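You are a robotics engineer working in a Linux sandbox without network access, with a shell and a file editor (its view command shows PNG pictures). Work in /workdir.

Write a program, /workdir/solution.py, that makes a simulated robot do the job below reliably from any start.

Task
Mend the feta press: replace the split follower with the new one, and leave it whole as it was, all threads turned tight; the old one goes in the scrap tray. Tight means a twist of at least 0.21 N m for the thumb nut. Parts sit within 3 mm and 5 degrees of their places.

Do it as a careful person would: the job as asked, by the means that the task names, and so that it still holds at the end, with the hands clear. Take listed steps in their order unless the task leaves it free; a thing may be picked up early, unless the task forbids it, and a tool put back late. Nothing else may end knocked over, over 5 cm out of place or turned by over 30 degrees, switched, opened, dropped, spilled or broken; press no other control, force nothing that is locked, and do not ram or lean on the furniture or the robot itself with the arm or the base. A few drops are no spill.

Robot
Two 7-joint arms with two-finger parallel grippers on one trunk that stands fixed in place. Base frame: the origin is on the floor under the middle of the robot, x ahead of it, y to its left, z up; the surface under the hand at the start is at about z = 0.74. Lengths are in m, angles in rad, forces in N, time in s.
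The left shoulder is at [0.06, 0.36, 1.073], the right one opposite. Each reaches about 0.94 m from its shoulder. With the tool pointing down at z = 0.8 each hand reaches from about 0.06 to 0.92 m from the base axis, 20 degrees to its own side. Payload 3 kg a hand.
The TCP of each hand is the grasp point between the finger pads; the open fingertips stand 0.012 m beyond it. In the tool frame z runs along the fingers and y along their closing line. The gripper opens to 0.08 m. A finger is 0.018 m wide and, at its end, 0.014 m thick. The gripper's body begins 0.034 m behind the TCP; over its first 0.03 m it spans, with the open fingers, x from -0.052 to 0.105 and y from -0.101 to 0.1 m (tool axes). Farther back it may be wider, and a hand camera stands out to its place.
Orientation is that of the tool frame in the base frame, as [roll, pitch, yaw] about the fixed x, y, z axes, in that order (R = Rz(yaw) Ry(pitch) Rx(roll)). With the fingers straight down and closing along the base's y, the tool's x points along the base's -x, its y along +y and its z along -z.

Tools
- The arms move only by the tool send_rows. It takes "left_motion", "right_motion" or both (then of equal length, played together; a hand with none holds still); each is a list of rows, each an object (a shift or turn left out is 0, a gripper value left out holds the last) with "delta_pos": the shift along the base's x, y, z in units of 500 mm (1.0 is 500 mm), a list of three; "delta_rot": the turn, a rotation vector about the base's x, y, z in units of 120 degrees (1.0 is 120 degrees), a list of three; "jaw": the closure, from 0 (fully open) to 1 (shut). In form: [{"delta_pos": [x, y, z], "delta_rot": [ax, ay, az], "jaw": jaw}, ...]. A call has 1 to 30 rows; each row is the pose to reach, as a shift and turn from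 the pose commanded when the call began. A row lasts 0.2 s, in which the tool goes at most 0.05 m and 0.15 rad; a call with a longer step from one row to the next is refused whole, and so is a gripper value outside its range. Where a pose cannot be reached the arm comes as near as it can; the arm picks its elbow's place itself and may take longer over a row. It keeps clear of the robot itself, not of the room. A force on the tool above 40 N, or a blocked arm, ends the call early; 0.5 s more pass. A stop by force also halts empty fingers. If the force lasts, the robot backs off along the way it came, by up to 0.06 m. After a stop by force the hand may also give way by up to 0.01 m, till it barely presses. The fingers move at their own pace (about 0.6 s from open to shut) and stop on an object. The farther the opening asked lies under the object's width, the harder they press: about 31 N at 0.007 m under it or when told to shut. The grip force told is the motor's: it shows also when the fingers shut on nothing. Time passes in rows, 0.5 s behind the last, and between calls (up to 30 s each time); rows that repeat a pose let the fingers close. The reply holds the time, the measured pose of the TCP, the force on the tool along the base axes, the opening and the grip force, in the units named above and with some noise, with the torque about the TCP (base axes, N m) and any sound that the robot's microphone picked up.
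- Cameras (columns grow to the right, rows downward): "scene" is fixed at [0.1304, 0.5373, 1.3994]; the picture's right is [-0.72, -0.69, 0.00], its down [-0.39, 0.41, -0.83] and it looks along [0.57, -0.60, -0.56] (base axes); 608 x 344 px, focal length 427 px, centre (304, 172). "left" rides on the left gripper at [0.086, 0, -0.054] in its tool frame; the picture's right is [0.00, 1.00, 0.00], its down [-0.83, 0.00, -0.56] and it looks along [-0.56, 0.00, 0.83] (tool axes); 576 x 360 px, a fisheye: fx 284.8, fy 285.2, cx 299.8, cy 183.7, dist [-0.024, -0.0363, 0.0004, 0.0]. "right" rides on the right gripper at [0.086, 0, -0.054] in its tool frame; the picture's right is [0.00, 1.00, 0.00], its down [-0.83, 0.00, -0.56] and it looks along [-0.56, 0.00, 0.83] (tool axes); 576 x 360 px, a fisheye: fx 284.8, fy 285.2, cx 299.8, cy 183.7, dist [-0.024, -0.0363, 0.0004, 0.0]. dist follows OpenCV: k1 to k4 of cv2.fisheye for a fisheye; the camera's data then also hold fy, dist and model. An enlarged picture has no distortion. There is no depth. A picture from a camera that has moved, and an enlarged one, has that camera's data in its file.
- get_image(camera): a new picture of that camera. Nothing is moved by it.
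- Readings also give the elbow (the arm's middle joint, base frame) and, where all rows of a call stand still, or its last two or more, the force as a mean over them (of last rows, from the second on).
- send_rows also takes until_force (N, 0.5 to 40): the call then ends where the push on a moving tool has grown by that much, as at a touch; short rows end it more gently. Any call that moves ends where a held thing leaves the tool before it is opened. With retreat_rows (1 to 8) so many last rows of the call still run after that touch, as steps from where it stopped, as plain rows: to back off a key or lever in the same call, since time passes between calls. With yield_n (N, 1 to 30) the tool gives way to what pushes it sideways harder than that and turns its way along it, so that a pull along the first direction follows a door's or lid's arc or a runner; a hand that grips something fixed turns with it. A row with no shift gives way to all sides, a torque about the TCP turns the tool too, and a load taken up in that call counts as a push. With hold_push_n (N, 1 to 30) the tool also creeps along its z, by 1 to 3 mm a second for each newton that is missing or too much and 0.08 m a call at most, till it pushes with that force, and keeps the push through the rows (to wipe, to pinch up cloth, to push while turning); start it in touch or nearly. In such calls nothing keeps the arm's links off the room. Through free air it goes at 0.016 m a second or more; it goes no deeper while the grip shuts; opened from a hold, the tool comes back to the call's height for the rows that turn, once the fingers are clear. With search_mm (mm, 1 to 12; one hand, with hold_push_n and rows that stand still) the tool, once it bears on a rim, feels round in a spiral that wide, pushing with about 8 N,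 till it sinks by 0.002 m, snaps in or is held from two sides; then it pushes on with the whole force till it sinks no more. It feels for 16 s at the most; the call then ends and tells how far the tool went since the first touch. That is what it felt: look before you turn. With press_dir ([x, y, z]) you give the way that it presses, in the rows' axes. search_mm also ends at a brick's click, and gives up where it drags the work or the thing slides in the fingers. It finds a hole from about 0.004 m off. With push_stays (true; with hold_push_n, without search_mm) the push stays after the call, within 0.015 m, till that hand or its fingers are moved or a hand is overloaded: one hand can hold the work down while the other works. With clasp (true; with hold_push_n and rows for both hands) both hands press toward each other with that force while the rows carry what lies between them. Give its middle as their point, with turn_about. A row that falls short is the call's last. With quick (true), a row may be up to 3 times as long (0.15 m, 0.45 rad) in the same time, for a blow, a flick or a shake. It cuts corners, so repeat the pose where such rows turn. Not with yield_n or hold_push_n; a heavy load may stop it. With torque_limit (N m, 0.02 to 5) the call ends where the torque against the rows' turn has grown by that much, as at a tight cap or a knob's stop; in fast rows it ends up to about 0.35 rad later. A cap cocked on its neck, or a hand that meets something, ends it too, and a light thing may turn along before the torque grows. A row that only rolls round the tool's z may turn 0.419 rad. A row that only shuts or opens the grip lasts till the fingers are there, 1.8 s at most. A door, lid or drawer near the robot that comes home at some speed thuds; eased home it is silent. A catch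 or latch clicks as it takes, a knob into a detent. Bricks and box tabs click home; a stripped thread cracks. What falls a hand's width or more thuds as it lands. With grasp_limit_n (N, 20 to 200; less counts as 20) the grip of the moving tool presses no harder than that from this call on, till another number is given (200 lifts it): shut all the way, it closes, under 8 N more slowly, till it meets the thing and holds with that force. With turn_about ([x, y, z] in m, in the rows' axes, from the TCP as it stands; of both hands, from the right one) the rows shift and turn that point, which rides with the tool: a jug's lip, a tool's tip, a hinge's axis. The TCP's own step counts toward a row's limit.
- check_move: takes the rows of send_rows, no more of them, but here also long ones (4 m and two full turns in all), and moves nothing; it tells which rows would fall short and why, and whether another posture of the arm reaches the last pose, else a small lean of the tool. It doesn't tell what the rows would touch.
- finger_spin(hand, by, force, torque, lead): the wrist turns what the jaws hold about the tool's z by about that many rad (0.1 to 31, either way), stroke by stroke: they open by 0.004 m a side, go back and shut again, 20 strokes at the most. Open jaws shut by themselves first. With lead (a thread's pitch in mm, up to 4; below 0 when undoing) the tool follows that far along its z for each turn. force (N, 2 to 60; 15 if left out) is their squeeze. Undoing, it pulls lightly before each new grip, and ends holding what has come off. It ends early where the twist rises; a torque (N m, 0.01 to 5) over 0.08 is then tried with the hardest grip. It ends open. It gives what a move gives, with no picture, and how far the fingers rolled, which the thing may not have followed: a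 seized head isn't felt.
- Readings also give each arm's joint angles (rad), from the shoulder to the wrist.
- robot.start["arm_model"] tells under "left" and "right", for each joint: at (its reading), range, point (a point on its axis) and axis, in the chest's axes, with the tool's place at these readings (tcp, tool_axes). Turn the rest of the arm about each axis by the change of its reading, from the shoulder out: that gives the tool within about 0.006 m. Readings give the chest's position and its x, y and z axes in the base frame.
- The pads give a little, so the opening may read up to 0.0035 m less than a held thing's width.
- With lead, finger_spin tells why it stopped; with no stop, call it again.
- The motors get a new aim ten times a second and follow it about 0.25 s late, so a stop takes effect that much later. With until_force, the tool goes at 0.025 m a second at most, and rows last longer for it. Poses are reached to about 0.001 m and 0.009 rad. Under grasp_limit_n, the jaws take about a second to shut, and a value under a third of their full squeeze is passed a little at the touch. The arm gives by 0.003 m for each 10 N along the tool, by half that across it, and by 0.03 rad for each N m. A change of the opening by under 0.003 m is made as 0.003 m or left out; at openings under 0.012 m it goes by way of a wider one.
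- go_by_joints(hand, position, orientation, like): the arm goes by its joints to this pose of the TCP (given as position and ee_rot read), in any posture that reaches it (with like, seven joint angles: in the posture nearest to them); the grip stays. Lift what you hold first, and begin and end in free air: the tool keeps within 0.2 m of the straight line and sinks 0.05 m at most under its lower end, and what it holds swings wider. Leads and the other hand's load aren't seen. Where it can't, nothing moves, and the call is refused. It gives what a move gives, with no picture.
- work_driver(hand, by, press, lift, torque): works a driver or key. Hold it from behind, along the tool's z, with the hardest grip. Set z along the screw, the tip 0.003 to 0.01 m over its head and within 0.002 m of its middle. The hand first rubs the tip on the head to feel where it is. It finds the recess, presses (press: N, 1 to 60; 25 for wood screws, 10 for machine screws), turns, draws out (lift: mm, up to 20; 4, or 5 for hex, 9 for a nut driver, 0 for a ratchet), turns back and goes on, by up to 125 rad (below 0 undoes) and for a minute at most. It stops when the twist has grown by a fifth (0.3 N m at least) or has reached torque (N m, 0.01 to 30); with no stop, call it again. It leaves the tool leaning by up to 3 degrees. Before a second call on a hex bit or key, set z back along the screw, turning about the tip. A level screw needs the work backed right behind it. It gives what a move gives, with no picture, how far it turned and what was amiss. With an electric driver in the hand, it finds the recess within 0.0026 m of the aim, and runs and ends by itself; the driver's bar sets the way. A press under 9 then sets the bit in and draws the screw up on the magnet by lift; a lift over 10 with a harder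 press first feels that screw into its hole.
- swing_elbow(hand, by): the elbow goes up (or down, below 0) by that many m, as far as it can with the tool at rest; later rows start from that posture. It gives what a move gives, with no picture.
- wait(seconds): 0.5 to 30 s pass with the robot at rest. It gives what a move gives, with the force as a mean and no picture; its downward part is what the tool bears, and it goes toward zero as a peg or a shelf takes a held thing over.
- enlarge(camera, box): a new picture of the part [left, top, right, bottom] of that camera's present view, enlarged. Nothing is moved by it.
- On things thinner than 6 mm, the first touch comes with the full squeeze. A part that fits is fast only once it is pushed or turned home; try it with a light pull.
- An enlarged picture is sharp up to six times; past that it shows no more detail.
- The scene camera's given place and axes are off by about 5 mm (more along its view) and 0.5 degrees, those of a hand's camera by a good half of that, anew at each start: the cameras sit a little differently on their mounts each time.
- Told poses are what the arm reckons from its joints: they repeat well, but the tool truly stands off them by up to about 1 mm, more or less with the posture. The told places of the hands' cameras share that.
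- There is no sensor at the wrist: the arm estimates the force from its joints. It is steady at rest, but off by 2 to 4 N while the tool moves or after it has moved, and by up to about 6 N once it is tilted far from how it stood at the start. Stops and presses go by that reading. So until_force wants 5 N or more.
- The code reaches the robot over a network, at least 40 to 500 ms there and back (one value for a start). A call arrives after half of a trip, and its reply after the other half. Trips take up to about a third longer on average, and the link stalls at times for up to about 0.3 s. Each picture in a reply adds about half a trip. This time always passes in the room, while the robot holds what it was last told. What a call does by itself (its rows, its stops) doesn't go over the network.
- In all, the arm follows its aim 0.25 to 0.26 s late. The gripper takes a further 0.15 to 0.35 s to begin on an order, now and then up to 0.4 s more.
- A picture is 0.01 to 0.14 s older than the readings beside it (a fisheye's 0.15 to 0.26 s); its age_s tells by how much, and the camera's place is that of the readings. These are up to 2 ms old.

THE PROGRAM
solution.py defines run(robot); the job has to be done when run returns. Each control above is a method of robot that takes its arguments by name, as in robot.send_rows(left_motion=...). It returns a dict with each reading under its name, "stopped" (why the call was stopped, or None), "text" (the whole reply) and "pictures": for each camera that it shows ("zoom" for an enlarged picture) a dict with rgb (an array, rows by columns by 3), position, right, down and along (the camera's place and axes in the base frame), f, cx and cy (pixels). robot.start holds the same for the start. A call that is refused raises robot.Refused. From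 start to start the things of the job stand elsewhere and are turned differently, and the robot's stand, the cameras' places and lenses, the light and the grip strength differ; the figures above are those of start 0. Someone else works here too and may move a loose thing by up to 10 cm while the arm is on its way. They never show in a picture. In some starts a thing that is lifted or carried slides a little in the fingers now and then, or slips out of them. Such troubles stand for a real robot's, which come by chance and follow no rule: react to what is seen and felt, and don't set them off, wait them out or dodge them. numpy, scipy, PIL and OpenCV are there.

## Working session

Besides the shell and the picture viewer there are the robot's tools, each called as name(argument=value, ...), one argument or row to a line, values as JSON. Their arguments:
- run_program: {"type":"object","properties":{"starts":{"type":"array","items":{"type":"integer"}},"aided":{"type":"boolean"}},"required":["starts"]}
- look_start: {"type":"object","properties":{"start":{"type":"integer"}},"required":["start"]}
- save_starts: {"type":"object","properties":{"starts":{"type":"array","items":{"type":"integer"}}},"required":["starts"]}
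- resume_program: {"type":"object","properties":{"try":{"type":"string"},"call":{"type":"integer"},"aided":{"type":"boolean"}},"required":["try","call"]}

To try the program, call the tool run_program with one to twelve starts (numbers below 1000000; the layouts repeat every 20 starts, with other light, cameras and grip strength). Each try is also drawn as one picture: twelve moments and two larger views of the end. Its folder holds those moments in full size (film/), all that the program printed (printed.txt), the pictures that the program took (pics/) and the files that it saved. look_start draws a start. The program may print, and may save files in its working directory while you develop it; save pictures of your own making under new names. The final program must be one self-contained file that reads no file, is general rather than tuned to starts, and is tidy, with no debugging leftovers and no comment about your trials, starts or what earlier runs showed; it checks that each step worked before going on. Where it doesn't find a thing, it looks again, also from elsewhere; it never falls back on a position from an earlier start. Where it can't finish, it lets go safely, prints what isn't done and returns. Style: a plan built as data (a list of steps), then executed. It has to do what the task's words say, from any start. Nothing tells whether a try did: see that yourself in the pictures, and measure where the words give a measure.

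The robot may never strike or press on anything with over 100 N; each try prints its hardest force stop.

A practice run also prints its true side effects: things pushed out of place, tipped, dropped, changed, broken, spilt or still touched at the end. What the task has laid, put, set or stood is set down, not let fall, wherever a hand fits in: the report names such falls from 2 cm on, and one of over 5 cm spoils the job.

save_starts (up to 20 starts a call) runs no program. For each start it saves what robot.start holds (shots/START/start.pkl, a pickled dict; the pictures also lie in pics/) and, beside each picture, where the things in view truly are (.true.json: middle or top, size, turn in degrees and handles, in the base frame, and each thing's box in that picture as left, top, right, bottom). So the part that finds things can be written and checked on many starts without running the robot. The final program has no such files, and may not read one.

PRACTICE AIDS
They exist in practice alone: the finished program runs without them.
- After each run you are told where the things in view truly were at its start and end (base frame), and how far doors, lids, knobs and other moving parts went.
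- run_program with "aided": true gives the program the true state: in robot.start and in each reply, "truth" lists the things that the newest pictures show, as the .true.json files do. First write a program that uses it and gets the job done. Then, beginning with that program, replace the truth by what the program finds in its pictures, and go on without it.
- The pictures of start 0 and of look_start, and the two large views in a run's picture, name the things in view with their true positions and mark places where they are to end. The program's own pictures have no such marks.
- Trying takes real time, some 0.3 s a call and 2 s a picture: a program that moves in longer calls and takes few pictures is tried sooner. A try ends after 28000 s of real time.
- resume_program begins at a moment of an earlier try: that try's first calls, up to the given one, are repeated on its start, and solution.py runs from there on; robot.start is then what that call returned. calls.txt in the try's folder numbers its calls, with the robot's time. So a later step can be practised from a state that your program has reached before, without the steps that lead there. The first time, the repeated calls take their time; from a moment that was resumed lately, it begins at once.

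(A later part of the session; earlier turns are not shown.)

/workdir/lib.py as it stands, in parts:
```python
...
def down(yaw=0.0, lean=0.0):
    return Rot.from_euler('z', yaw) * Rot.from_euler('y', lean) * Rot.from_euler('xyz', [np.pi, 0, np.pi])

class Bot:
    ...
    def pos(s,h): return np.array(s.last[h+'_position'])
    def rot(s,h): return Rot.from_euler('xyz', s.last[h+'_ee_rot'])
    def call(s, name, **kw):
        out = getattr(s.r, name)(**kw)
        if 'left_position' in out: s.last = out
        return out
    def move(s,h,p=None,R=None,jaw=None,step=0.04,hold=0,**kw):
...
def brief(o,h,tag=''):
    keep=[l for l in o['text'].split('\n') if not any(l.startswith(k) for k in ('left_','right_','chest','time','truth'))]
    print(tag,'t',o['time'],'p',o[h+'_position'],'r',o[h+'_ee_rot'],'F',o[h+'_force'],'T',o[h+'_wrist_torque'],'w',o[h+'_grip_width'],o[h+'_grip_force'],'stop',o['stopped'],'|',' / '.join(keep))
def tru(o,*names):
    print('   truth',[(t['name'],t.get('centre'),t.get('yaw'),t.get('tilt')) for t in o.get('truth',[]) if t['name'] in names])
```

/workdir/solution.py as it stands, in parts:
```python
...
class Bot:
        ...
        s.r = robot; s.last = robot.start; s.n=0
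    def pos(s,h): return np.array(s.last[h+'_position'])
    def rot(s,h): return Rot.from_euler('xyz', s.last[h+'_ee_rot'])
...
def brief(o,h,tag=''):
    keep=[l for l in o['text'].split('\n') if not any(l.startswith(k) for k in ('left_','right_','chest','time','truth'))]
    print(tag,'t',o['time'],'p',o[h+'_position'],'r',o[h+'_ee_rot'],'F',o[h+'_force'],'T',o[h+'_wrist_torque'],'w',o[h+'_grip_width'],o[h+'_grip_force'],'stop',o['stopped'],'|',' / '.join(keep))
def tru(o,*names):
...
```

resume_program(
  try="004_start0",
  call=19,
  aided=true,
)

```text
start 0: the program ran to its end; ended at 356 s after 14 calls; force stops 0; side effects: none; picture: runs/005_start0/film.png
truly, at the start (base frame, m): press base middle [0.636, -0.04, 0.828], turned -100.0 degrees; cheese hoop middle [0.636, -0.04, 0.799], turned -100.0 degrees; new follower middle [0.684, -0.253, 0.794], turned 167.0 degrees; crossbar middle [0.636, -0.04, 0.867], turned -100.0 degrees; nylon spacer middle [0.649, 0.034, 0.885], turned -100.0 degrees; nylon spacer middle [0.624, -0.114, 0.885], turned -100.0 degrees; thumb nut middle [0.649, 0.034, 0.903], turned -100.0 degrees; thumb nut middle [0.624, -0.114, 0.903], turned -100.0 degrees; split follower middle [0.636, -0.04, 0.814], turned -100.0 degrees; feta scrap top [0.687, 0.25, 0.753], turned -90.0 degrees; scrap tray middle [0.687, 0.25, 0.761], turned -90.0 degrees; press board middle [0.648, -0.005, 0.744], turned -90.0 degrees; press leaflet middle [0.901, -0.003, 0.873], turned -89.0 degrees
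truly, at the end (base frame, m): press base middle [0.636, -0.041, 0.828], turned -100.0 degrees; cheese hoop middle [0.636, -0.041, 0.799], turned -100.0 degrees; new follower middle [0.684, -0.253, 0.794], turned 167.0 degrees; crossbar middle [0.636, -0.04, 0.867], turned -100.0 degrees; nylon spacer middle [0.649, 0.033, 0.885], turned -100.0 degrees; nylon spacer middle [0.623, -0.114, 0.885], turned -88.0 degrees; thumb nut middle [0.649, 0.033, 0.903], turned -100.0 degrees; thumb nut middle [0.622, -0.115, 0.903], turned -49.0 degrees; split follower middle [0.636, -0.041, 0.814], turned -100.0 degrees; feta scrap top [0.687, 0.25, 0.753], turned -90.0 degrees; press board middle [0.648, -0.005, 0.744], turned -90.0 degrees; press leaflet middle [0.901, -0.003, 0.873], turned -89.0 degrees; scrap tray middle [0.687, 0.25, 0.761], turned -90.0 degrees
above t 190.8 p [0.6231, -0.1141, 0.9271] r [3.14, -0.004, 1.07] F [-0.5, -0.4, 0.7] T [0.15, -0.04, 0.04] w 0.0294 30.9 stop None | right joints allow a turn about the tool's z of: [5.934, -0.349]
touch t 194.7 p [0.6221, -0.1142, 0.917] r [3.141, -0.004, 1.07] F [1.6, 1.8, -0.9] T [0.02, 0.05, 0.02] w 0.0294 31.1 stop stopped in row 16 (right hand): the force on the tool changed by as much as was asked; the commanded pose now lies on the row's line, as far along as the tool got | right joints allow a turn about the tool's z of: [5.934, -0.349] / stopped in row 16 (right hand): the force on the tool changed by as much as was asked; the commanded pose now lies on the row's line, as far along as the tool got
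   truth [('press base', [0.636, -0.04, 0.828], -100.0, 0), ('thumb nut', [0.649, 0.034, 0.903], -100.0, 0), ('thumb nut', [0.623, -0.114, 0.91], -51.0, 0)]
spin t 263.4 p [0.6226, -0.1152, 0.9124] r [-3.133, 0.012, 1.933] F [-0.7, -0.1, -0.3] T [0.29, -0.06, 0.03] w 0.0453 0.0 stop None | fingers rolled: 21.118 / strokes: 7
   truth [('press base', [0.636, -0.041, 0.828], -100.0, 0), ('thumb nut', [0.649, 0.033, 0.903], -100.0, 0), ('thumb nut', [0.623, -0.114, 0.906], 178.0, 0)]
spin t 328.8 p [0.6223, -0.1139, 0.9097] r [-3.134, 0.002, 1.747] F [0.0, 1.5, 0.9] T [0.05, -0.11, 0.13] w 0.0453 0.1 stop None | fingers rolled: 15.882 / strokes: 6
   truth [('press base', [0.636, -0.041, 0.828], -100.0, 0), ('thumb nut', [0.649, 0.033, 0.903], -100.0, 0), ('thumb nut', [0.623, -0.114, 0.903], -12.0, 0)]
spin t 352.8 p [0.6226, -0.1136, 0.9097] r [3.14, -0.009, -2.03] F [-0.7, 0.9, 0.6] T [0.13, -0.08, -0.06] w 0.0453 0.1 stop the twist at the wrist rose to the torque asked for | fingers rolled: 0.384 / strokes: 2 / stopped: the twist at the wrist rose to the torque asked for
   truth [('press base', [0.636, -0.041, 0.828], -100.0, 0), ('thumb nut', [0.649, 0.033, 0.903], -100.0, 0), ('thumb nut', [0.622, -0.115, 0.903], -49.0, 0)]
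lift t 355.6 p [0.6225, -0.1139, 0.9399] r [3.14, -0.009, -2.03] F [-0.9, 1.6, -0.5] T [-0.04, -0.1, 0.09] w 0.0453 0.1 stop None | right joints allow a turn about the tool's z of: [2.793, -3.491]
```

```bash
cd /workdir; cat runs/005_start0/calls.txt | tail -16; cat lib.py > solution.py; cat >> solution.py <<'E'

def run(robot):
    b=Bot(robot); h='right'
    def tq(n=12):
        T=[];Y=[]
        for i in range(n):
            o=b.call('wait',seconds=0.5); T.append(o[h+'_wrist_torque']); Y.append(o[h+'_ee_rot'][2])
        return np.round(np.mean(T,0),3),np.round(np.std(T,0),3),np.round(np.mean(Y),4),o[h+'_mean force']
    o=b.move(h,[0.6226,-0.1141,0.9085],step=0.01,hold=2); brief(o,h,'at')
    print(tq())
    o=b.move(h,jaw=1,hold=4); brief(o,h,'shut')
    print(tq())
    for i in range(14):
        o=b.call('send_rows',right_motion=[{'delta_rot':[0,0,-0.03/np.radians(120)]}]*2)
        print(i,tq(8),o['stopped'],[l for l in o['text'].split('\n') if 'sound' in l or 'heard' in l])
        g=robot.get_image(camera='scene'); tru(g,'thumb nut','press base')
E
```

```text
18 188.6 s get_image
19 188.9 s enlarge
20 190.8 s send_rows
21 194.7 s send_rows
22 194.9 s get_image
23 195.2 s enlarge
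24 263.4 s finger_spin
25 263.6 s get_image
26 263.8 s enlarge
27 328.8 s finger_spin
28 329.0 s get_image
29 329.3 s enlarge
30 352.8 s finger_spin
31 353.0 s get_image
32 353.4 s enlarge
33 355.6 s send_rows
```

resume_program(
  try="005_start0",
  call=33,
  aided=true,
)

```text
start 0: the program ran to its end; ended at 542 s after 166 calls; force stops 0; side effects: feta nut is still touched; picture: runs/006_start0/film.png
truly, at the start (base frame, m): press base middle [0.636, -0.04, 0.828], turned -100.0 degrees; cheese hoop middle [0.636, -0.04, 0.799], turned -100.0 degrees; new follower middle [0.684, -0.253, 0.794], turned 167.0 degrees; crossbar middle [0.636, -0.04, 0.867], turned -100.0 degrees; nylon spacer middle [0.649, 0.034, 0.885], turned -100.0 degrees; nylon spacer middle [0.624, -0.114, 0.885], turned -100.0 degrees; thumb nut middle [0.649, 0.034, 0.903], turned -100.0 degrees; thumb nut middle [0.624, -0.114, 0.903], turned -100.0 degrees; split follower middle [0.636, -0.04, 0.814], turned -100.0 degrees; feta scrap top [0.687, 0.25, 0.753], turned -90.0 degrees; scrap tray middle [0.687, 0.25, 0.761], turned -90.0 degrees; press board middle [0.648, -0.005, 0.744], turned -90.0 degrees; press leaflet middle [0.901, -0.003, 0.873], turned -89.0 degrees
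truly, at the end (base frame, m): press base middle [0.636, -0.041, 0.828], turned -101.0 degrees; cheese hoop middle [0.636, -0.041, 0.799], turned -101.0 degrees; new follower middle [0.684, -0.253, 0.794], turned 167.0 degrees; crossbar middle [0.636, -0.04, 0.867], turned -101.0 degrees; nylon spacer middle [0.65, 0.033, 0.885], turned -101.0 degrees; nylon spacer middle [0.622, -0.114, 0.885], turned -89.0 degrees; thumb nut middle [0.65, 0.033, 0.903], turned -101.0 degrees; thumb nut middle [0.622, -0.114, 0.903], turned -54.0 degrees; split follower middle [0.636, -0.041, 0.814], turned -101.0 degrees; feta scrap top [0.688, 0.25, 0.753], turned -90.0 degrees; press board middle [0.648, -0.005, 0.744], turned -90.0 degrees; press leaflet middle [0.901, -0.003, 0.873], turned -89.0 degrees; scrap tray middle [0.688, 0.25, 0.761], turned -90.0 degrees
), ('thumb nut', [0.622, -0.114, 0.903], -53.0, 0)]
5 (array([0.219, 0.145, 0.559]), array([0.026, 0.01 , 0.061]), np.float64(-2.1973), [1.42, -0.3, 0.78]) None []
   truth [('press base', [0.636, -0.041, 0.828], -100.0, 0), ('thumb nut', [0.649, 0.033, 0.903], -100.0, 0), ('thumb nut', [0.622, -0.114, 0.903], -53.0, 0)]
6 (array([0.097, 0.086, 0.664]), array([0.015, 0.009, 0.017]), np.float64(-2.226), [-0.94, 0.6, 0.52]) None []
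   truth [('press base', [0.636, -0.041, 0.828], -100.0, 0), ('thumb nut', [0.649, 0.033, 0.903], -100.0, 0), ('thumb nut', [0.622, -0.114, 0.903], -53.0, 0)]
7 (array([0.078, 0.08 , 0.607]), array([0.011, 0.011, 0.026]), np.float64(-2.2592), [1.33, -0.9, 0.3]) None []
   truth [('press base', [0.636, -0.041, 0.828], -101.0, 0), ('thumb nut', [0.649, 0.033, 0.903], -101.0, 0), ('thumb nut', [0.622, -0.114, 0.903], -53.0, 0)]
8 (array([0.14 , 0.088, 0.545]), array([0.011, 0.007, 0.019]), np.float64(-2.2905), [1.22, -0.91, -0.17]) None []
   truth [('press base', [0.636, -0.041, 0.828], -101.0, 0), ('thumb nut', [0.649, 0.033, 0.903], -101.0, 0), ('thumb nut', [0.622, -0.114, 0.903], -54.0, 0)]
9 (array([0.318, 0.101, 0.439]), array([0.02 , 0.014, 0.03 ]), np.float64(-2.32), [0.41, -1.57, 0.5]) None []
   truth [('press base', [0.636, -0.041, 0.828], -101.0, 0), ('thumb nut', [0.649, 0.033, 0.903], -101.0, 0), ('thumb nut', [0.622, -0.114, 0.903], -54.0, 0)]
10 (array([ 0.2  , -0.134,  0.419]), array([0.007, 0.011, 0.018]), np.float64(-2.3522), [-2.52, -0.16, 0.65]) None []
   truth [('press base', [0.636, -0.041, 0.828], -101.0, 0), ('thumb nut', [0.65, 0.033, 0.903], -101.0, 0), ('thumb nut', [0.622, -0.114, 0.903], -54.0, 0)]
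11 (array([0.155, 0.021, 0.408]), array([0.013, 0.009, 0.034]), np.float64(-2.3795), [0.13, -0.64, 1.59]) None []
   truth [('press base', [0.636, -0.041, 0.828], -101.0, 0), ('thumb nut', [0.65, 0.033, 0.903], -101.0, 0), ('thumb nut', [0.622, -0.114, 0.903], -54.0, 0)]
12 (array([ 0.242, -0.049,  0.345]), array([0.007, 0.012, 0.016]), np.float64(-2.4147), [0.01, -0.83, 1.41]) None []
   truth [('press base', [0.636, -0.041, 0.828], -101.0, 0), ('thumb nut', [0.65, 0.033, 0.903], -101.0, 0), ('thumb nut', [0.622, -0.114, 0.903], -54.0, 0)]
13 (array([0.131, 0.042, 0.312]), array([0.008, 0.013, 0.019]), np.float64(-2.4405), [1.25, -1.16, 0.84]) None []
   truth [('press base', [0.636, -0.041, 0.828], -101.0, 0), ('thumb nut', [0.65, 0.033, 0.903], -101.0, 0), ('thumb nut', [0.622, -0.114, 0.903], -54.0, 0)]
```

```bash
cd /workdir; cut -c1-250 runs/006_start0/printed.txt | head -16
```

```text
at t 357.5 p [0.6222, -0.1137, 0.9087] r [3.14, -0.009, -2.03] F [0.1, -0.3, 1.0] T [0.08, 0.03, 0.15] w 0.0453 0.0 stop None | right joints allow a turn about the tool's z of: [3.316, -3.491]
(array([0.082, 0.032, 0.146]), array([0.01 , 0.011, 0.005]), np.float64(-2.03), [0.16, -0.22, 0.89])
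shut t 374.1 p [0.6223, -0.1138, 0.9088] r [3.14, -0.009, -2.03] F [0.3, -0.3, 0.9] T [0.08, 0.04, 0.14] w 0.0294 30.8 stop None | right joints allow a turn about the tool's z of: [3.316, -3.491]
(array([0.083, 0.033, 0.128]), array([0.008, 0.008, 0.006]), np.float64(-2.03), [0.25, -0.25, 0.98])
0 (array([0.046, 0.092, 0.382]), array([0.03 , 0.051, 0.026]), np.float64(-2.055), [0.94, 0.07, 1.31]) None []
   truth [('press base', [0.636, -0.041, 0.828], -100.0, 0), ('thumb nut', [0.649, 0.033, 0.903], -100.0, 0), ('thumb nut', [0.622, -0.114, 0.903], -51.0, 0)]
1 (array([0.201, 0.094, 0.414]), array([0.008, 0.021, 0.011]), np.float64(-2.082), [1.44, -0.55, 1.72]) None []
   truth [('press base', [0.636, -0.041, 0.828], -100.0, 0), ('thumb nut', [0.649, 0.033, 0.903], -100.0, 0), ('thumb nut', [0.622, -0.114, 0.903], -52.0, 0)]
2 (array([ 0.21 , -0.066,  0.568]), array([0.018, 0.017, 0.035]), np.float64(-2.1093), [1.26, -1.48, 1.97]) None []
   truth [('press base', [0.636, -0.041, 0.828], -100.0, 0), ('thumb nut', [0.649, 0.033, 0.903], -100.0, 0), ('thumb nut', [0.622, -0.114, 0.903], -53.0, 0)]
3 (array([ 0.175, -0.062,  0.651]), array([0.014, 0.014, 0.021]), np.float64(-2.1357), [0.8, -1.24, 1.55]) None []
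   truth [('press base', [0.636, -0.041, 0.828], -100.0, 0), ('thumb nut', [0.649, 0.033, 0.903], -100.0, 0), ('thumb nut', [0.622, -0.114, 0.903], -53.0, 0)]
4 (array([ 0.115, -0.012,  0.648]), array([0.01 , 0.008, 0.039]), np.float64(-2.1628), [0.91, -0.49, 1.61]) None []
   truth [('press base', [0.636, -0.041, 0.828], -100.0, 0), ('thumb nut', [0.649, 0.033, 0.903], -100.0, 0), ('thumb nut', [0.622, -0.114, 0.903], -53.0, 0)]
5 (array([0.219, 0.145, 0.559]), array([0.026, 0.01 , 0.061]), np.float64(-2.1973), [1.42, -0.3, 0.78]) None []
   truth [('press base', [0.636, -0.041, 0.828], -100.0, 0), ('thumb nut', [0.649, 0.033, 0.903], -100.0, 0), ('thumb nut', [0.622, -0.114, 0.903], -53.0, 0)]
```

```bash
cd /workdir; cat lib.py > solution.py; cat >> solution.py <<'E'

def run(robot):
    b=Bot(robot); h='right'
    def err(p,R): return np.round((b.pos(h)-p)*1000,1), np.round((b.rot(h)*R.inv()).as_rotvec()*1000,0)
    R=down()
    b.move('left',[0.45,0.45,1.1],down())
    for p in ([0.62,-0.11,0.98],[0.42,-0.2,0.85],[0.6,0.1,0.98]):
        p=np.array(p)
        b.move(h,p+[0,0,0.03],R); print('far',err(p+[0,0,0.03],R))
        b.move(h,p,R); print('down',err(p,R))
        b.call('wait',seconds=1); print('wait',err(p,R))
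        for i in range(4):
            b.move(h,p,R); print(' fix',err(p,R))
        for i in range(5):
            p=p-[0,0,0.004]
            b.move(h,p,R,step=0.002); print(' step',err(p,R))
        for i in range(3):
            p=p-[0,0,0.004]
            b.call('send_rows',right_motion=[{'delta_pos':[0,0,-0.004]},{'delta_pos':[0,0,-0.008]}]); print(' open',err(p,R))
        for i in range(3):
            p=p+[0,0,0.004]
            b.call('send_rows',right_motion=[{'delta_pos':[0,0,0.004]},{'delta_pos':[0,0,0.008]}]); print(' open up',err(p,R))
        b.move(h,[p[0],p[1],1.0],R)
E
```

```text
(no output)
```

run_program(
  starts=[1],
  aided=true,
)

```text
start 1: the program ran to its end; ended at 74 s after 58 calls; force stops 0; side effects: none; picture: runs/007_start1/film.png
truly, at the start (base frame, m): press base middle [0.55, 0.136, 0.828], turned -89.0 degrees; cheese hoop middle [0.55, 0.136, 0.799], turned -89.0 degrees; new follower middle [0.574, -0.155, 0.794], turned -120.0 degrees; crossbar middle [0.55, 0.136, 0.867], turned -89.0 degrees; nylon spacer middle [0.549, 0.211, 0.885], turned -89.0 degrees; nylon spacer middle [0.551, 0.061, 0.885], turned -89.0 degrees; thumb nut middle [0.549, 0.211, 0.903], turned -89.0 degrees; thumb nut middle [0.551, 0.061, 0.903], turned -89.0 degrees; split follower middle [0.55, 0.136, 0.814], turned -89.0 degrees; feta scrap top [0.632, 0.324, 0.753], turned -90.0 degrees; press board middle [0.59, 0.069, 0.744], turned -90.0 degrees; scrap tray middle [0.632, 0.324, 0.761], turned -90.0 degrees
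truly, at the end (base frame, m): press base middle [0.55, 0.136, 0.828], turned -89.0 degrees; cheese hoop middle [0.55, 0.136, 0.799], turned -89.0 degrees; new follower middle [0.574, -0.155, 0.794], turned -120.0 degrees; crossbar middle [0.55, 0.136, 0.867], turned -89.0 degrees; nylon spacer middle [0.549, 0.211, 0.885], turned -89.0 degrees; nylon spacer middle [0.551, 0.061, 0.885], turned -89.0 degrees; thumb nut middle [0.549, 0.211, 0.903], turned -89.0 degrees; thumb nut middle [0.551, 0.061, 0.903], turned -89.0 degrees; split follower middle [0.55, 0.136, 0.814], turned -89.0 degrees; feta scrap top [0.632, 0.324, 0.753], turned -90.0 degrees; press board middle [0.59, 0.069, 0.744], turned -90.0 degrees; press leaflet middle [0.865, 0.063, 0.873], turned -90.0 degrees; scrap tray middle [0.632, 0.324, 0.761], turned -90.0 degrees
.6, 0.7, 0.3]), array([ 1., -0., -1.]))
 step (array([-0.2, -0.6,  0.2]), array([ 1., -0., -1.]))
 open (array([-1.1, -0.2, -0.4]), array([ 1., -0., -1.]))
 open (array([-0.4, -0.3,  0.3]), array([ 1., -0., -1.]))
 open (array([-0.5, -0.5,  0.1]), array([ 1., -0., -1.]))
 open up (array([-0.4, -0.6, -0.1]), array([ 1., -0., -1.]))
 open up (array([-0.2, -0.5, -0.5]), array([ 1., -0., -1.]))
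 open up (array([-0.5, -0.6, -0.3]), array([ 1., -0., -1.]))
far (array([-0.5, -0.8, -0.3]), array([-2.,  0., -0.]))
down (array([0.8, 0.8, 0.3]), array([ 4.,  2., -0.]))
wait (array([0.7, 0.8, 0.3]), array([ 4.,  2., -0.]))
 fix (array([ 0.4, -0.4,  0.5]), array([ 4.,  2., -0.]))
 fix (array([-0.4,  0.2, -0.4]), array([-9., -2.,  0.]))
 fix (array([-0.4,  0. , -0.4]), array([4., 2., 1.]))
 fix (array([ 0.6, -0.2,  0.5]), array([4., 2., 1.]))
 step (array([0. , 0. , 0.2]), array([ 1., -7.,  1.]))
 step (array([ 0.1,  0.1, -0.2]), array([-6.,  5.,  1.]))
 step (array([-0.3,  0. ,  0.3]), array([4., 2., 1.]))
 step (array([ 0. ,  0.2, -0.3]), array([ 0., -5.,  1.]))
 step (array([-0.3,  0.2,  0. ]), array([ 0., -5.,  1.]))
 open (array([-0.1,  0.4, -0.3]), array([-4.,  2.,  1.]))
 open (array([ 0.2,  0.4, -0.3]), array([-4.,  2.,  1.]))
 open (array([ 0. ,  0.2, -0.1]), array([-4.,  2.,  1.]))
 open up (array([ 0. ,  0.3, -0.2]), array([-4.,  2.,  1.]))
 open up (array([0. , 0.3, 0.2]), array([-4.,  2.,  1.]))
 open up (array([ 0.2,  0.4, -0.7]), array([-4.,  2.,  1.]))
far (array([0.2, 0.2, 0.3]), array([2., 0., 1.]))
down (array([-0.3,  0. , -0.6]), array([ 6., -2., -1.]))
wait (array([-0.3, -0.1, -0.5]), array([ 6., -2., -1.]))
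 fix (array([0.4, 0.4, 0.2]), array([-4.,  2.,  1.]))
 fix (array([0.2, 0.2, 0.6]), array([ 6., -2.,  0.]))
 fix (array([-0.3, -0.8, -0.8]), array([-4.,  2.,  1.]))
 fix (array([0. , 0.2, 0.2]), array([-4.,  2.,  1.]))
 step (array([-0.3,  0. , -0.3]), array([ 5., -2.,  1.]))
 step (array([-0.2,  0.2,  0.3]), array([ 5., -2.,  1.]))
 step (array([ 0.3,  0. , -0.2]), array([-2.,  1., -1.]))
 step (array([0.2, 0.2, 0.3]), array([-2.,  1., -1.]))
 step (array([ 0.1,  0.1, -0.5]), array([-2.,  1., -1.]))
 open (array([-0.2, -0.3, -0.8]), array([-2.,  1., -1.]))
 open (array([ 0.3,  0. , -0.5]), array([-2.,  1., -1.]))
 open (array([ 0.3,  0.1, -0.2]), array([-2.,  1., -1.]))
 open up (array([0.1, 0. , 0.2]), array([-2.,  1., -1.]))
 open up (array([ 0. , -0.1, -0.3]), array([-2.,  1., -1.]))
 open up (array([0. , 0.1, 0.2]), array([-2.,  1., -1.]))
```

```bash
cd /workdir; cat runs/007*/printed.txt | sed 's/array//g'
```

```text
far (([ 0.4, -0.2,  0.7]), ([2., 2., 2.]))
down (([-0.3,  0.3,  0.1]), ([ 1., -0., -1.]))
wait (([-0.2,  0.3, -0.4]), ([ 1., -0., -1.]))
 fix (([-0.2,  0.3, -0.4]), ([ 1., -0., -1.]))
 fix (([-0.2,  0.3, -0.4]), ([ 1., -0., -1.]))
 fix (([ 0.1, -1.3,  0.4]), ([ 1., -0., -1.]))
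 fix (([-0.3,  0.4,  0.4]), ([ 1., -0., -1.]))
 step (([-0.2,  0.1, -0.7]), ([ 1., -0., -1.]))
 step (([ 0.5, -0.1, -0.1]), ([1., 0., 2.]))
 step (([ 0. , -0.3,  0.1]), ([ 1., -0., -1.]))
 step (([0.6, 0.7, 0.3]), ([ 1., -0., -1.]))
 step (([-0.2, -0.6,  0.2]), ([ 1., -0., -1.]))
 open (([-1.1, -0.2, -0.4]), ([ 1., -0., -1.]))
 open (([-0.4, -0.3,  0.3]), ([ 1., -0., -1.]))
 open (([-0.5, -0.5,  0.1]), ([ 1., -0., -1.]))
 open up (([-0.4, -0.6, -0.1]), ([ 1., -0., -1.]))
 open up (([-0.2, -0.5, -0.5]), ([ 1., -0., -1.]))
 open up (([-0.5, -0.6, -0.3]), ([ 1., -0., -1.]))
far (([-0.5, -0.8, -0.3]), ([-2.,  0., -0.]))
down (([0.8, 0.8, 0.3]), ([ 4.,  2., -0.]))
wait (([0.7, 0.8, 0.3]), ([ 4.,  2., -0.]))
 fix (([ 0.4, -0.4,  0.5]), ([ 4.,  2., -0.]))
 fix (([-0.4,  0.2, -0.4]), ([-9., -2.,  0.]))
 fix (([-0.4,  0. , -0.4]), ([4., 2., 1.]))
 fix (([ 0.6, -0.2,  0.5]), ([4., 2., 1.]))
 step (([0. , 0. , 0.2]), ([ 1., -7.,  1.]))
 step (([ 0.1,  0.1, -0.2]), ([-6.,  5.,  1.]))
 step (([-0.3,  0. ,  0.3]), ([4., 2., 1.]))
 step (([ 0. ,  0.2, -0.3]), ([ 0., -5.,  1.]))
 step (([-0.3,  0.2,  0. ]), ([ 0., -5.,  1.]))
 open (([-0.1,  0.4, -0.3]), ([-4.,  2.,  1.]))
 open (([ 0.2,  0.4, -0.3]), ([-4.,  2.,  1.]))
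 open (([ 0. ,  0.2, -0.1]), ([-4.,  2.,  1.]))
 open up (([ 0. ,  0.3, -0.2]), ([-4.,  2.,  1.]))
 open up (([0. , 0.3, 0.2]), ([-4.,  2.,  1.]))
 open up (([ 0.2,  0.4, -0.7]), ([-4.,  2.,  1.]))
far (([0.2, 0.2, 0.3]), ([2., 0., 1.]))
down (([-0.3,  0. , -0.6]), ([ 6., -2., -1.]))
wait (([-0.3, -0.1, -0.5]), ([ 6., -2., -1.]))
 fix (([0.4, 0.4, 0.2]), ([-4.,  2.,  1.]))
 fix (([0.2, 0.2, 0.6]), ([ 6., -2.,  0.]))
 fix (([-0.3, -0.8, -0.8]), ([-4.,  2.,  1.]))
 fix (([0. , 0.2, 0.2]), ([-4.,  2.,  1.]))
 step (([-0.3,  0. , -0.3]), ([ 5., -2.,  1.]))
 step (([-0.2,  0.2,  0.3]), ([ 5., -2.,  1.]))
 step (([ 0.3,  0. , -0.2]), ([-2.,  1., -1.]))
 step (([0.2, 0.2, 0.3]), ([-2.,  1., -1.]))
 step (([ 0.1,  0.1, -0.5]), ([-2.,  1., -1.]))
 open (([-0.2, -0.3, -0.8]), ([-2.,  1., -1.]))
 open (([ 0.3,  0. , -0.5]), ([-2.,  1., -1.]))
 open (([ 0.3,  0.1, -0.2]), ([-2.,  1., -1.]))
 open up (([0.1, 0. , 0.2]), ([-2.,  1., -1.]))
 open up (([ 0. , -0.1, -0.3]), ([-2.,  1., -1.]))
 open up (([0. , 0.1, 0.2]), ([-2.,  1., -1.]))
```

```bash
cd /workdir; cat > aided1.py <<'E'
import numpy as np, cv2, pickle
from scipy.spatial.transform import Rotation as Rot
UP=np.array([0,0,1.0])
def down(yaw=0.0, lean=0.0):
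    return Rot.from_euler('z', yaw) * Rot.from_euler('y', lean) * Rot.from_euler('xyz', [np.pi, 0, np.pi])
def project(pic,P):
    P=np.asarray(P,float)-pic['position']
    x,y,z=P@pic['right'],P@pic['down'],P@pic['along']
    if pic.get('model')=='fisheye':
        r=np.hypot(x,y); th=np.arctan2(r,z); k=pic['dist']
        td=th*(1+k[0]*th**2+k[1]*th**4+k[2]*th**6+k[3]*th**8)
        sc=td/np.maximum(r,1e-9)
        return np.stack([pic['cx']+pic['f']*x*sc,pic['cy']+pic['fy']*y*sc],-1)
    return np.stack([pic['cx']+pic['f']*x/z,pic['cy']+pic.get('fy',pic['f'])*y/z],-1)
class Arm:
    n=0
    def __init__(s,robot,h):
        s.r=robot; s.h=h; s.o=robot.start; s.sync(); s.lens=robot.start['pictures'][h]
    def sync(s): s.p=s.pos.copy(); s.R=s.rot
    @property
    def pos(s): return np.array(s.o[s.h+'_position'])
    @property
    def rot(s): return Rot.from_euler('xyz',s.o[s.h+'_ee_rot'])
    def say(s,tag):
        o=s.o;h=s.h
        keep=[l for l in o['text'].split('\n') if not any(l.startswith(k) for k in ('left','right','chest','time','truth'))]
        print(tag,h,'t',o['time'],'p',o[h+'_position'],'r',o[h+'_ee_rot'],'F',o[h+'_force'],'w',o[h+'_grip_width'],o[h+'_grip_force'],'|',' / '.join(keep)[:200])
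    def go(s,p=None,R=None,jaw=None,step=0.04,hold=0,**kw):
        p=s.p if p is None else np.array(p,float); R=s.R if R is None else R
        d=p-s.p; w=(R*s.R.inv()).as_rotvec()
        n=int(min(30-hold,max(1,np.ceil(np.linalg.norm(d)/step),np.ceil(np.linalg.norm(w)/0.14))))
        rows=[]
        for i in list(range(1,n+1))+[n]*hold:
            row={'delta_pos':list(d*i/n/0.5),'delta_rot':list(w*i/n/np.radians(120))}
            if jaw is not None: row['jaw']=jaw
            rows.append(row)
        s.o=s.r.send_rows(**{s.h+'_motion':rows},**kw)
        if s.o['stopped']: s.sync(); s.say('STOP')
        else: s.p,s.R=p,R
        if np.linalg.norm(s.pos-s.p)>0.002: s.say('SHORT %s'%s.p)
        return s.o['stopped']
    def over(s,p,R,z=0.97,jaw=None):
        if s.p[2]<z-0.001: s.go([s.p[0],s.p[1],z])
        s.go([p[0],p[1],max(z,p[2])],R,jaw)
        if p[2]<z: s.go(p)
    def snap(s,tag,P=None,rad=0.03,cam=None):
        if P is None:
            o=s.r.get_image(camera=cam or s.h); pic=o['pictures'][cam or s.h]
        else:
            if cam: L=s.r.start['pictures'][cam]
            else:
                M=s.rot.as_matrix(); L=dict(s.lens,position=s.pos+M@[0.086,0,-0.054],right=M@[0,1,0],down=M@[-0.827,0,-0.562],along=M@[-0.562,0,0.827])
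            u=project(L,P); k=L['f']*rad/np.linalg.norm(P-L['position']); H,W=L['rgb'].shape[:2]
            box=[int(max(0,u[0]-k)),int(max(0,u[1]-k)),int(min(W,u[0]+k)),int(min(H,u[1]+k))]
            try: o=s.r.enlarge(camera=cam or s.h,box=box)
            except s.r.Refused as e: print('refused',tag,e); return
            pic=o['pictures']['zoom']
        Arm.n+=1
        name=f'{Arm.n:03d}_{s.h[0]}_{tag}'
        pickle.dump(dict(pic=pic,pos=s.pos,rot=s.rot.as_matrix(),width=s.o[s.h+'_grip_width'],truth=o.get('truth'),keys=list(o.keys())),open(name+'.pkl','wb'))
        cv2.imwrite(name+'.jpg',pic['rgb'][:,:,::-1])
        return o.get('truth')
    def spin(s,**kw):
        s.o=s.r.finger_spin(hand=s.h,**kw); s.sync(); s.say('spin'); return s.o['stopped']
def jaw(w): return 1-w/0.08
def near(T,name,p):
    c=[t for t in T if t['name']==name]
    if not c: print('not seen',name); return np.array(p)
    t=min(c,key=lambda t:np.linalg.norm(np.array(t['centre'])-p))
    print('   true',name,t['centre'],t['yaw'],t['tilt'],'d',np.round((np.array(t['centre'])-p)*1000,1))
    return np.array(t['centre'])
def run(robot):
    L,R=Arm(robot,'left'),Arm(robot,'right')
    side={L:1,R:-1}
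    rest=lambda a: a.over([0.45,0.42*side[a],1.05],down(),z=1.0)
    T=[]
    for a in (L,R):
        a.go([0.45,0.2*side[a],1.1],down())
    for a in (L,R): T+=a.snap('survey')
    get=lambda n:[t for t in T if t['name']==n][0]
    C=np.array(get('press base')['centre']); C[2]=0; yaw=np.radians(get('press base')['yaw']+90)
    ax=np.array([-np.sin(yaw),np.cos(yaw),0])
    front=get('press board')['centre'][0]-0.13
    stud={a:C+side[a]*0.075*ax for a in (L,R)}
    parkn={a:np.array([front-0.05,C[1]+side[a]*0.22,0]) for a in (L,R)}
    parks={a:np.array([front-0.05,C[1]+side[a]*0.15,0]) for a in (L,R)}
    parkb=np.array([min(front-0.05,C[0]-0.18),C[1],0])
    Z=lambda p,z:np.array([p[0],p[1],z])
    def grab(a,name,p,top,zc,zg,Rr,w,rad=0.035):
        a.over(Z(p,top+0.05),Rr,jaw=jaw(w),z=0.97)
        a.snap(name.split()[-1]+'_wide')
        p=near(a.snap(name.split()[-1]+'_look',Z(p,zc),rad),name,Z(p,zc))
        a.go(Z(p,top+0.02)); a.go(Z(p,zg),step=0.005,until_force=10)
        a.go(jaw=1); a.say('grip '+name)
        return p
    def inhand(a,name,off,rad=0.03):
        return near(a.snap(name.split()[-1]+'_held',a.pos-UP*off,rad),name,a.pos-UP*off)-a.pos
    def put(a,name,p,z,Rr,w,zt=0.97):
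        a.over(Z(p,z+0.012),Rr,z=zt); a.go(Z(p,z-0.006),step=0.002,until_force=6); a.go(jaw=jaw(w)); a.say('put '+name); a.go(a.p+UP*0.05)
    rest(L)
    for a in (R,L):
        for y,z in ((0,0.96),(-1.4*side[a],0.94),(-2.6*side[a],0.99),(-1.3*side[a],1.02),(0.7*side[a],0.93)):
            a.over(Z(stud[a],z),down(y),z=0.95); a.snap('calib',Z(stud[a],0.905),0.03)
        grab(a,'thumb nut',stud[a],0.911,0.903,0.909,down(),0.055)
        for i in range(5):
            if a.spin(by=-31,force=25,torque=1.0,lead=-1.25): break
        a.go(a.p+UP*0.03,step=0.01); inhand(a,'thumb nut',0.006)
        a.go(R=down(-1.3*side[a])); a.go(R=down())
        put(a,'thumb nut',parkn[a],0.754,down(),0.055); rest(a)
    for a in (R,L):
        grab(a,'nylon spacer',stud[a],0.907,0.885,0.891,down(),0.045)
        a.go(a.p+UP*0.05,step=0.01); inhand(a,'nylon spacer',0.006)
        put(a,'nylon spacer',parks[a],0.756,down(),0.045); rest(a)
    a=R if C[1]<0.03 else L; barhand=a; Rb=down(yaw-side[a]*np.pi/2)
    grab(a,'crossbar',C,0.907,0.867,0.875,Rb,0.055,0.1); a.snap('bar_scene',Z(C,0.9),0.13,'scene')
    a.go(a.p+UP*0.07,step=0.008); inhand(a,'crossbar',0.008,0.1); a.snap('bar_held_wide')
    put(a,'crossbar',parkb,0.756,down(-side[a]*np.pi/2),0.055); rest(a)
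    a=L; Rf=down(yaw-side[a]*1.0)
    grab(a,'split follower',C,0.907,0.83,0.847,Rf,0.055,0.08); a.snap('fol_scene',Z(C,0.9),0.13,'scene')
    a.go(a.p+UP*0.16,step=0.01); inhand(a,'split follower',0.033,0.07); a.snap('old_held_wide')
    tray=np.array(get('scrap tray')['centre'])
    a.over(Z(tray,1.0),down(),z=1.0); tray=near(a.snap('tray_wide'),'scrap tray',tray)
    put(a,'split follower',tray,0.831,down(),0.055,1.0); a.snap('tray_done'); rest(a)
    a=R; Rf=down(yaw-side[a]*1.0)
    a.over(Z(C,0.97),Rf); a.snap('hoop_wide'); a.snap('hoop',Z(C,0.82),0.075)
    grab(a,'new follower',np.array(get('new follower')['centre']),0.839,0.794,0.827,down(),0.055,0.08)
    a.go(a.p+UP*0.18,step=0.02); d=inhand(a,'new follower',0.033,0.07)
    a.over(Z(C,0.93),Rf,z=1.0); a.snap('hoop_held_wide'); d=inhand(a,'new follower',0.033,0.08)
    a.go(Z(C-d,0.915)); a.go(Z(C-d,0.84),step=0.004,until_force=8); a.go(jaw=jaw(0.055)); a.say('follower in'); a.go(a.p+UP*0.12); near(a.snap('new_in',Z(C,0.83),0.08),'new follower',Z(C,0.814))
    if barhand is not a: rest(a)
    a=barhand
    a.over(Z(C,0.97),Rb); a.snap('studs_wide')
    grab(a,'crossbar',parkb,0.756,0.748,0.756,down(-side[a]*np.pi/2),0.055,0.1)
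    a.over(Z(C,0.95),Rb); d=inhand(a,'crossbar',0.008,0.1); a.snap('bar_over_wide')
    a.go(Z(C-d,0.93)); a.go(Z(C-d,0.868),step=0.003,until_force=8); a.go(jaw=jaw(0.055)); a.say('bar on'); a.go(a.p+UP*0.08); near(a.snap('bar_on'),'crossbar',Z(C,0.867)); rest(a)
    for a in (R,L):
        grab(a,'nylon spacer',parks[a],0.76,0.75,0.756,down(),0.045)
        a.over(Z(stud[a],0.955),down()); a.snap('stud',Z(stud[a],0.895),0.035); d=inhand(a,'nylon spacer',0.006)
        a.go(Z(stud[a]-d,0.928)); a.go(Z(stud[a]-d,0.885),step=0.003,until_force=8); a.go(jaw=jaw(0.045)); a.say('spacer on'); a.go(a.p+UP*0.06); near(a.snap('spacer_on',Z(stud[a],0.89),0.035),'nylon spacer',Z(stud[a],0.885)); rest(a)
    for a in (R,L):
        grab(a,'thumb nut',parkn[a],0.756,0.748,0.754,down(),0.055)
        a.over(Z(stud[a],0.955),down()); a.snap('stud2',Z(stud[a],0.895),0.035); d=inhand(a,'thumb nut',0.006)
        a.go(Z(stud[a]-d,0.926)); a.go(Z(stud[a]-d,0.91),step=0.001,until_force=6)
        for i in range(5):
            if a.spin(by=31,force=20,torque=0.4,lead=1.25): break
        a.go(a.p+UP*0.05); near(a.snap('nut_on',Z(stud[a],0.9),0.035),'thumb nut',Z(stud[a],0.903)); a.go(R=down(-1.3*side[a])); rest(a)
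E
cp aided1.py solution.py
```

```text
(no output)
```

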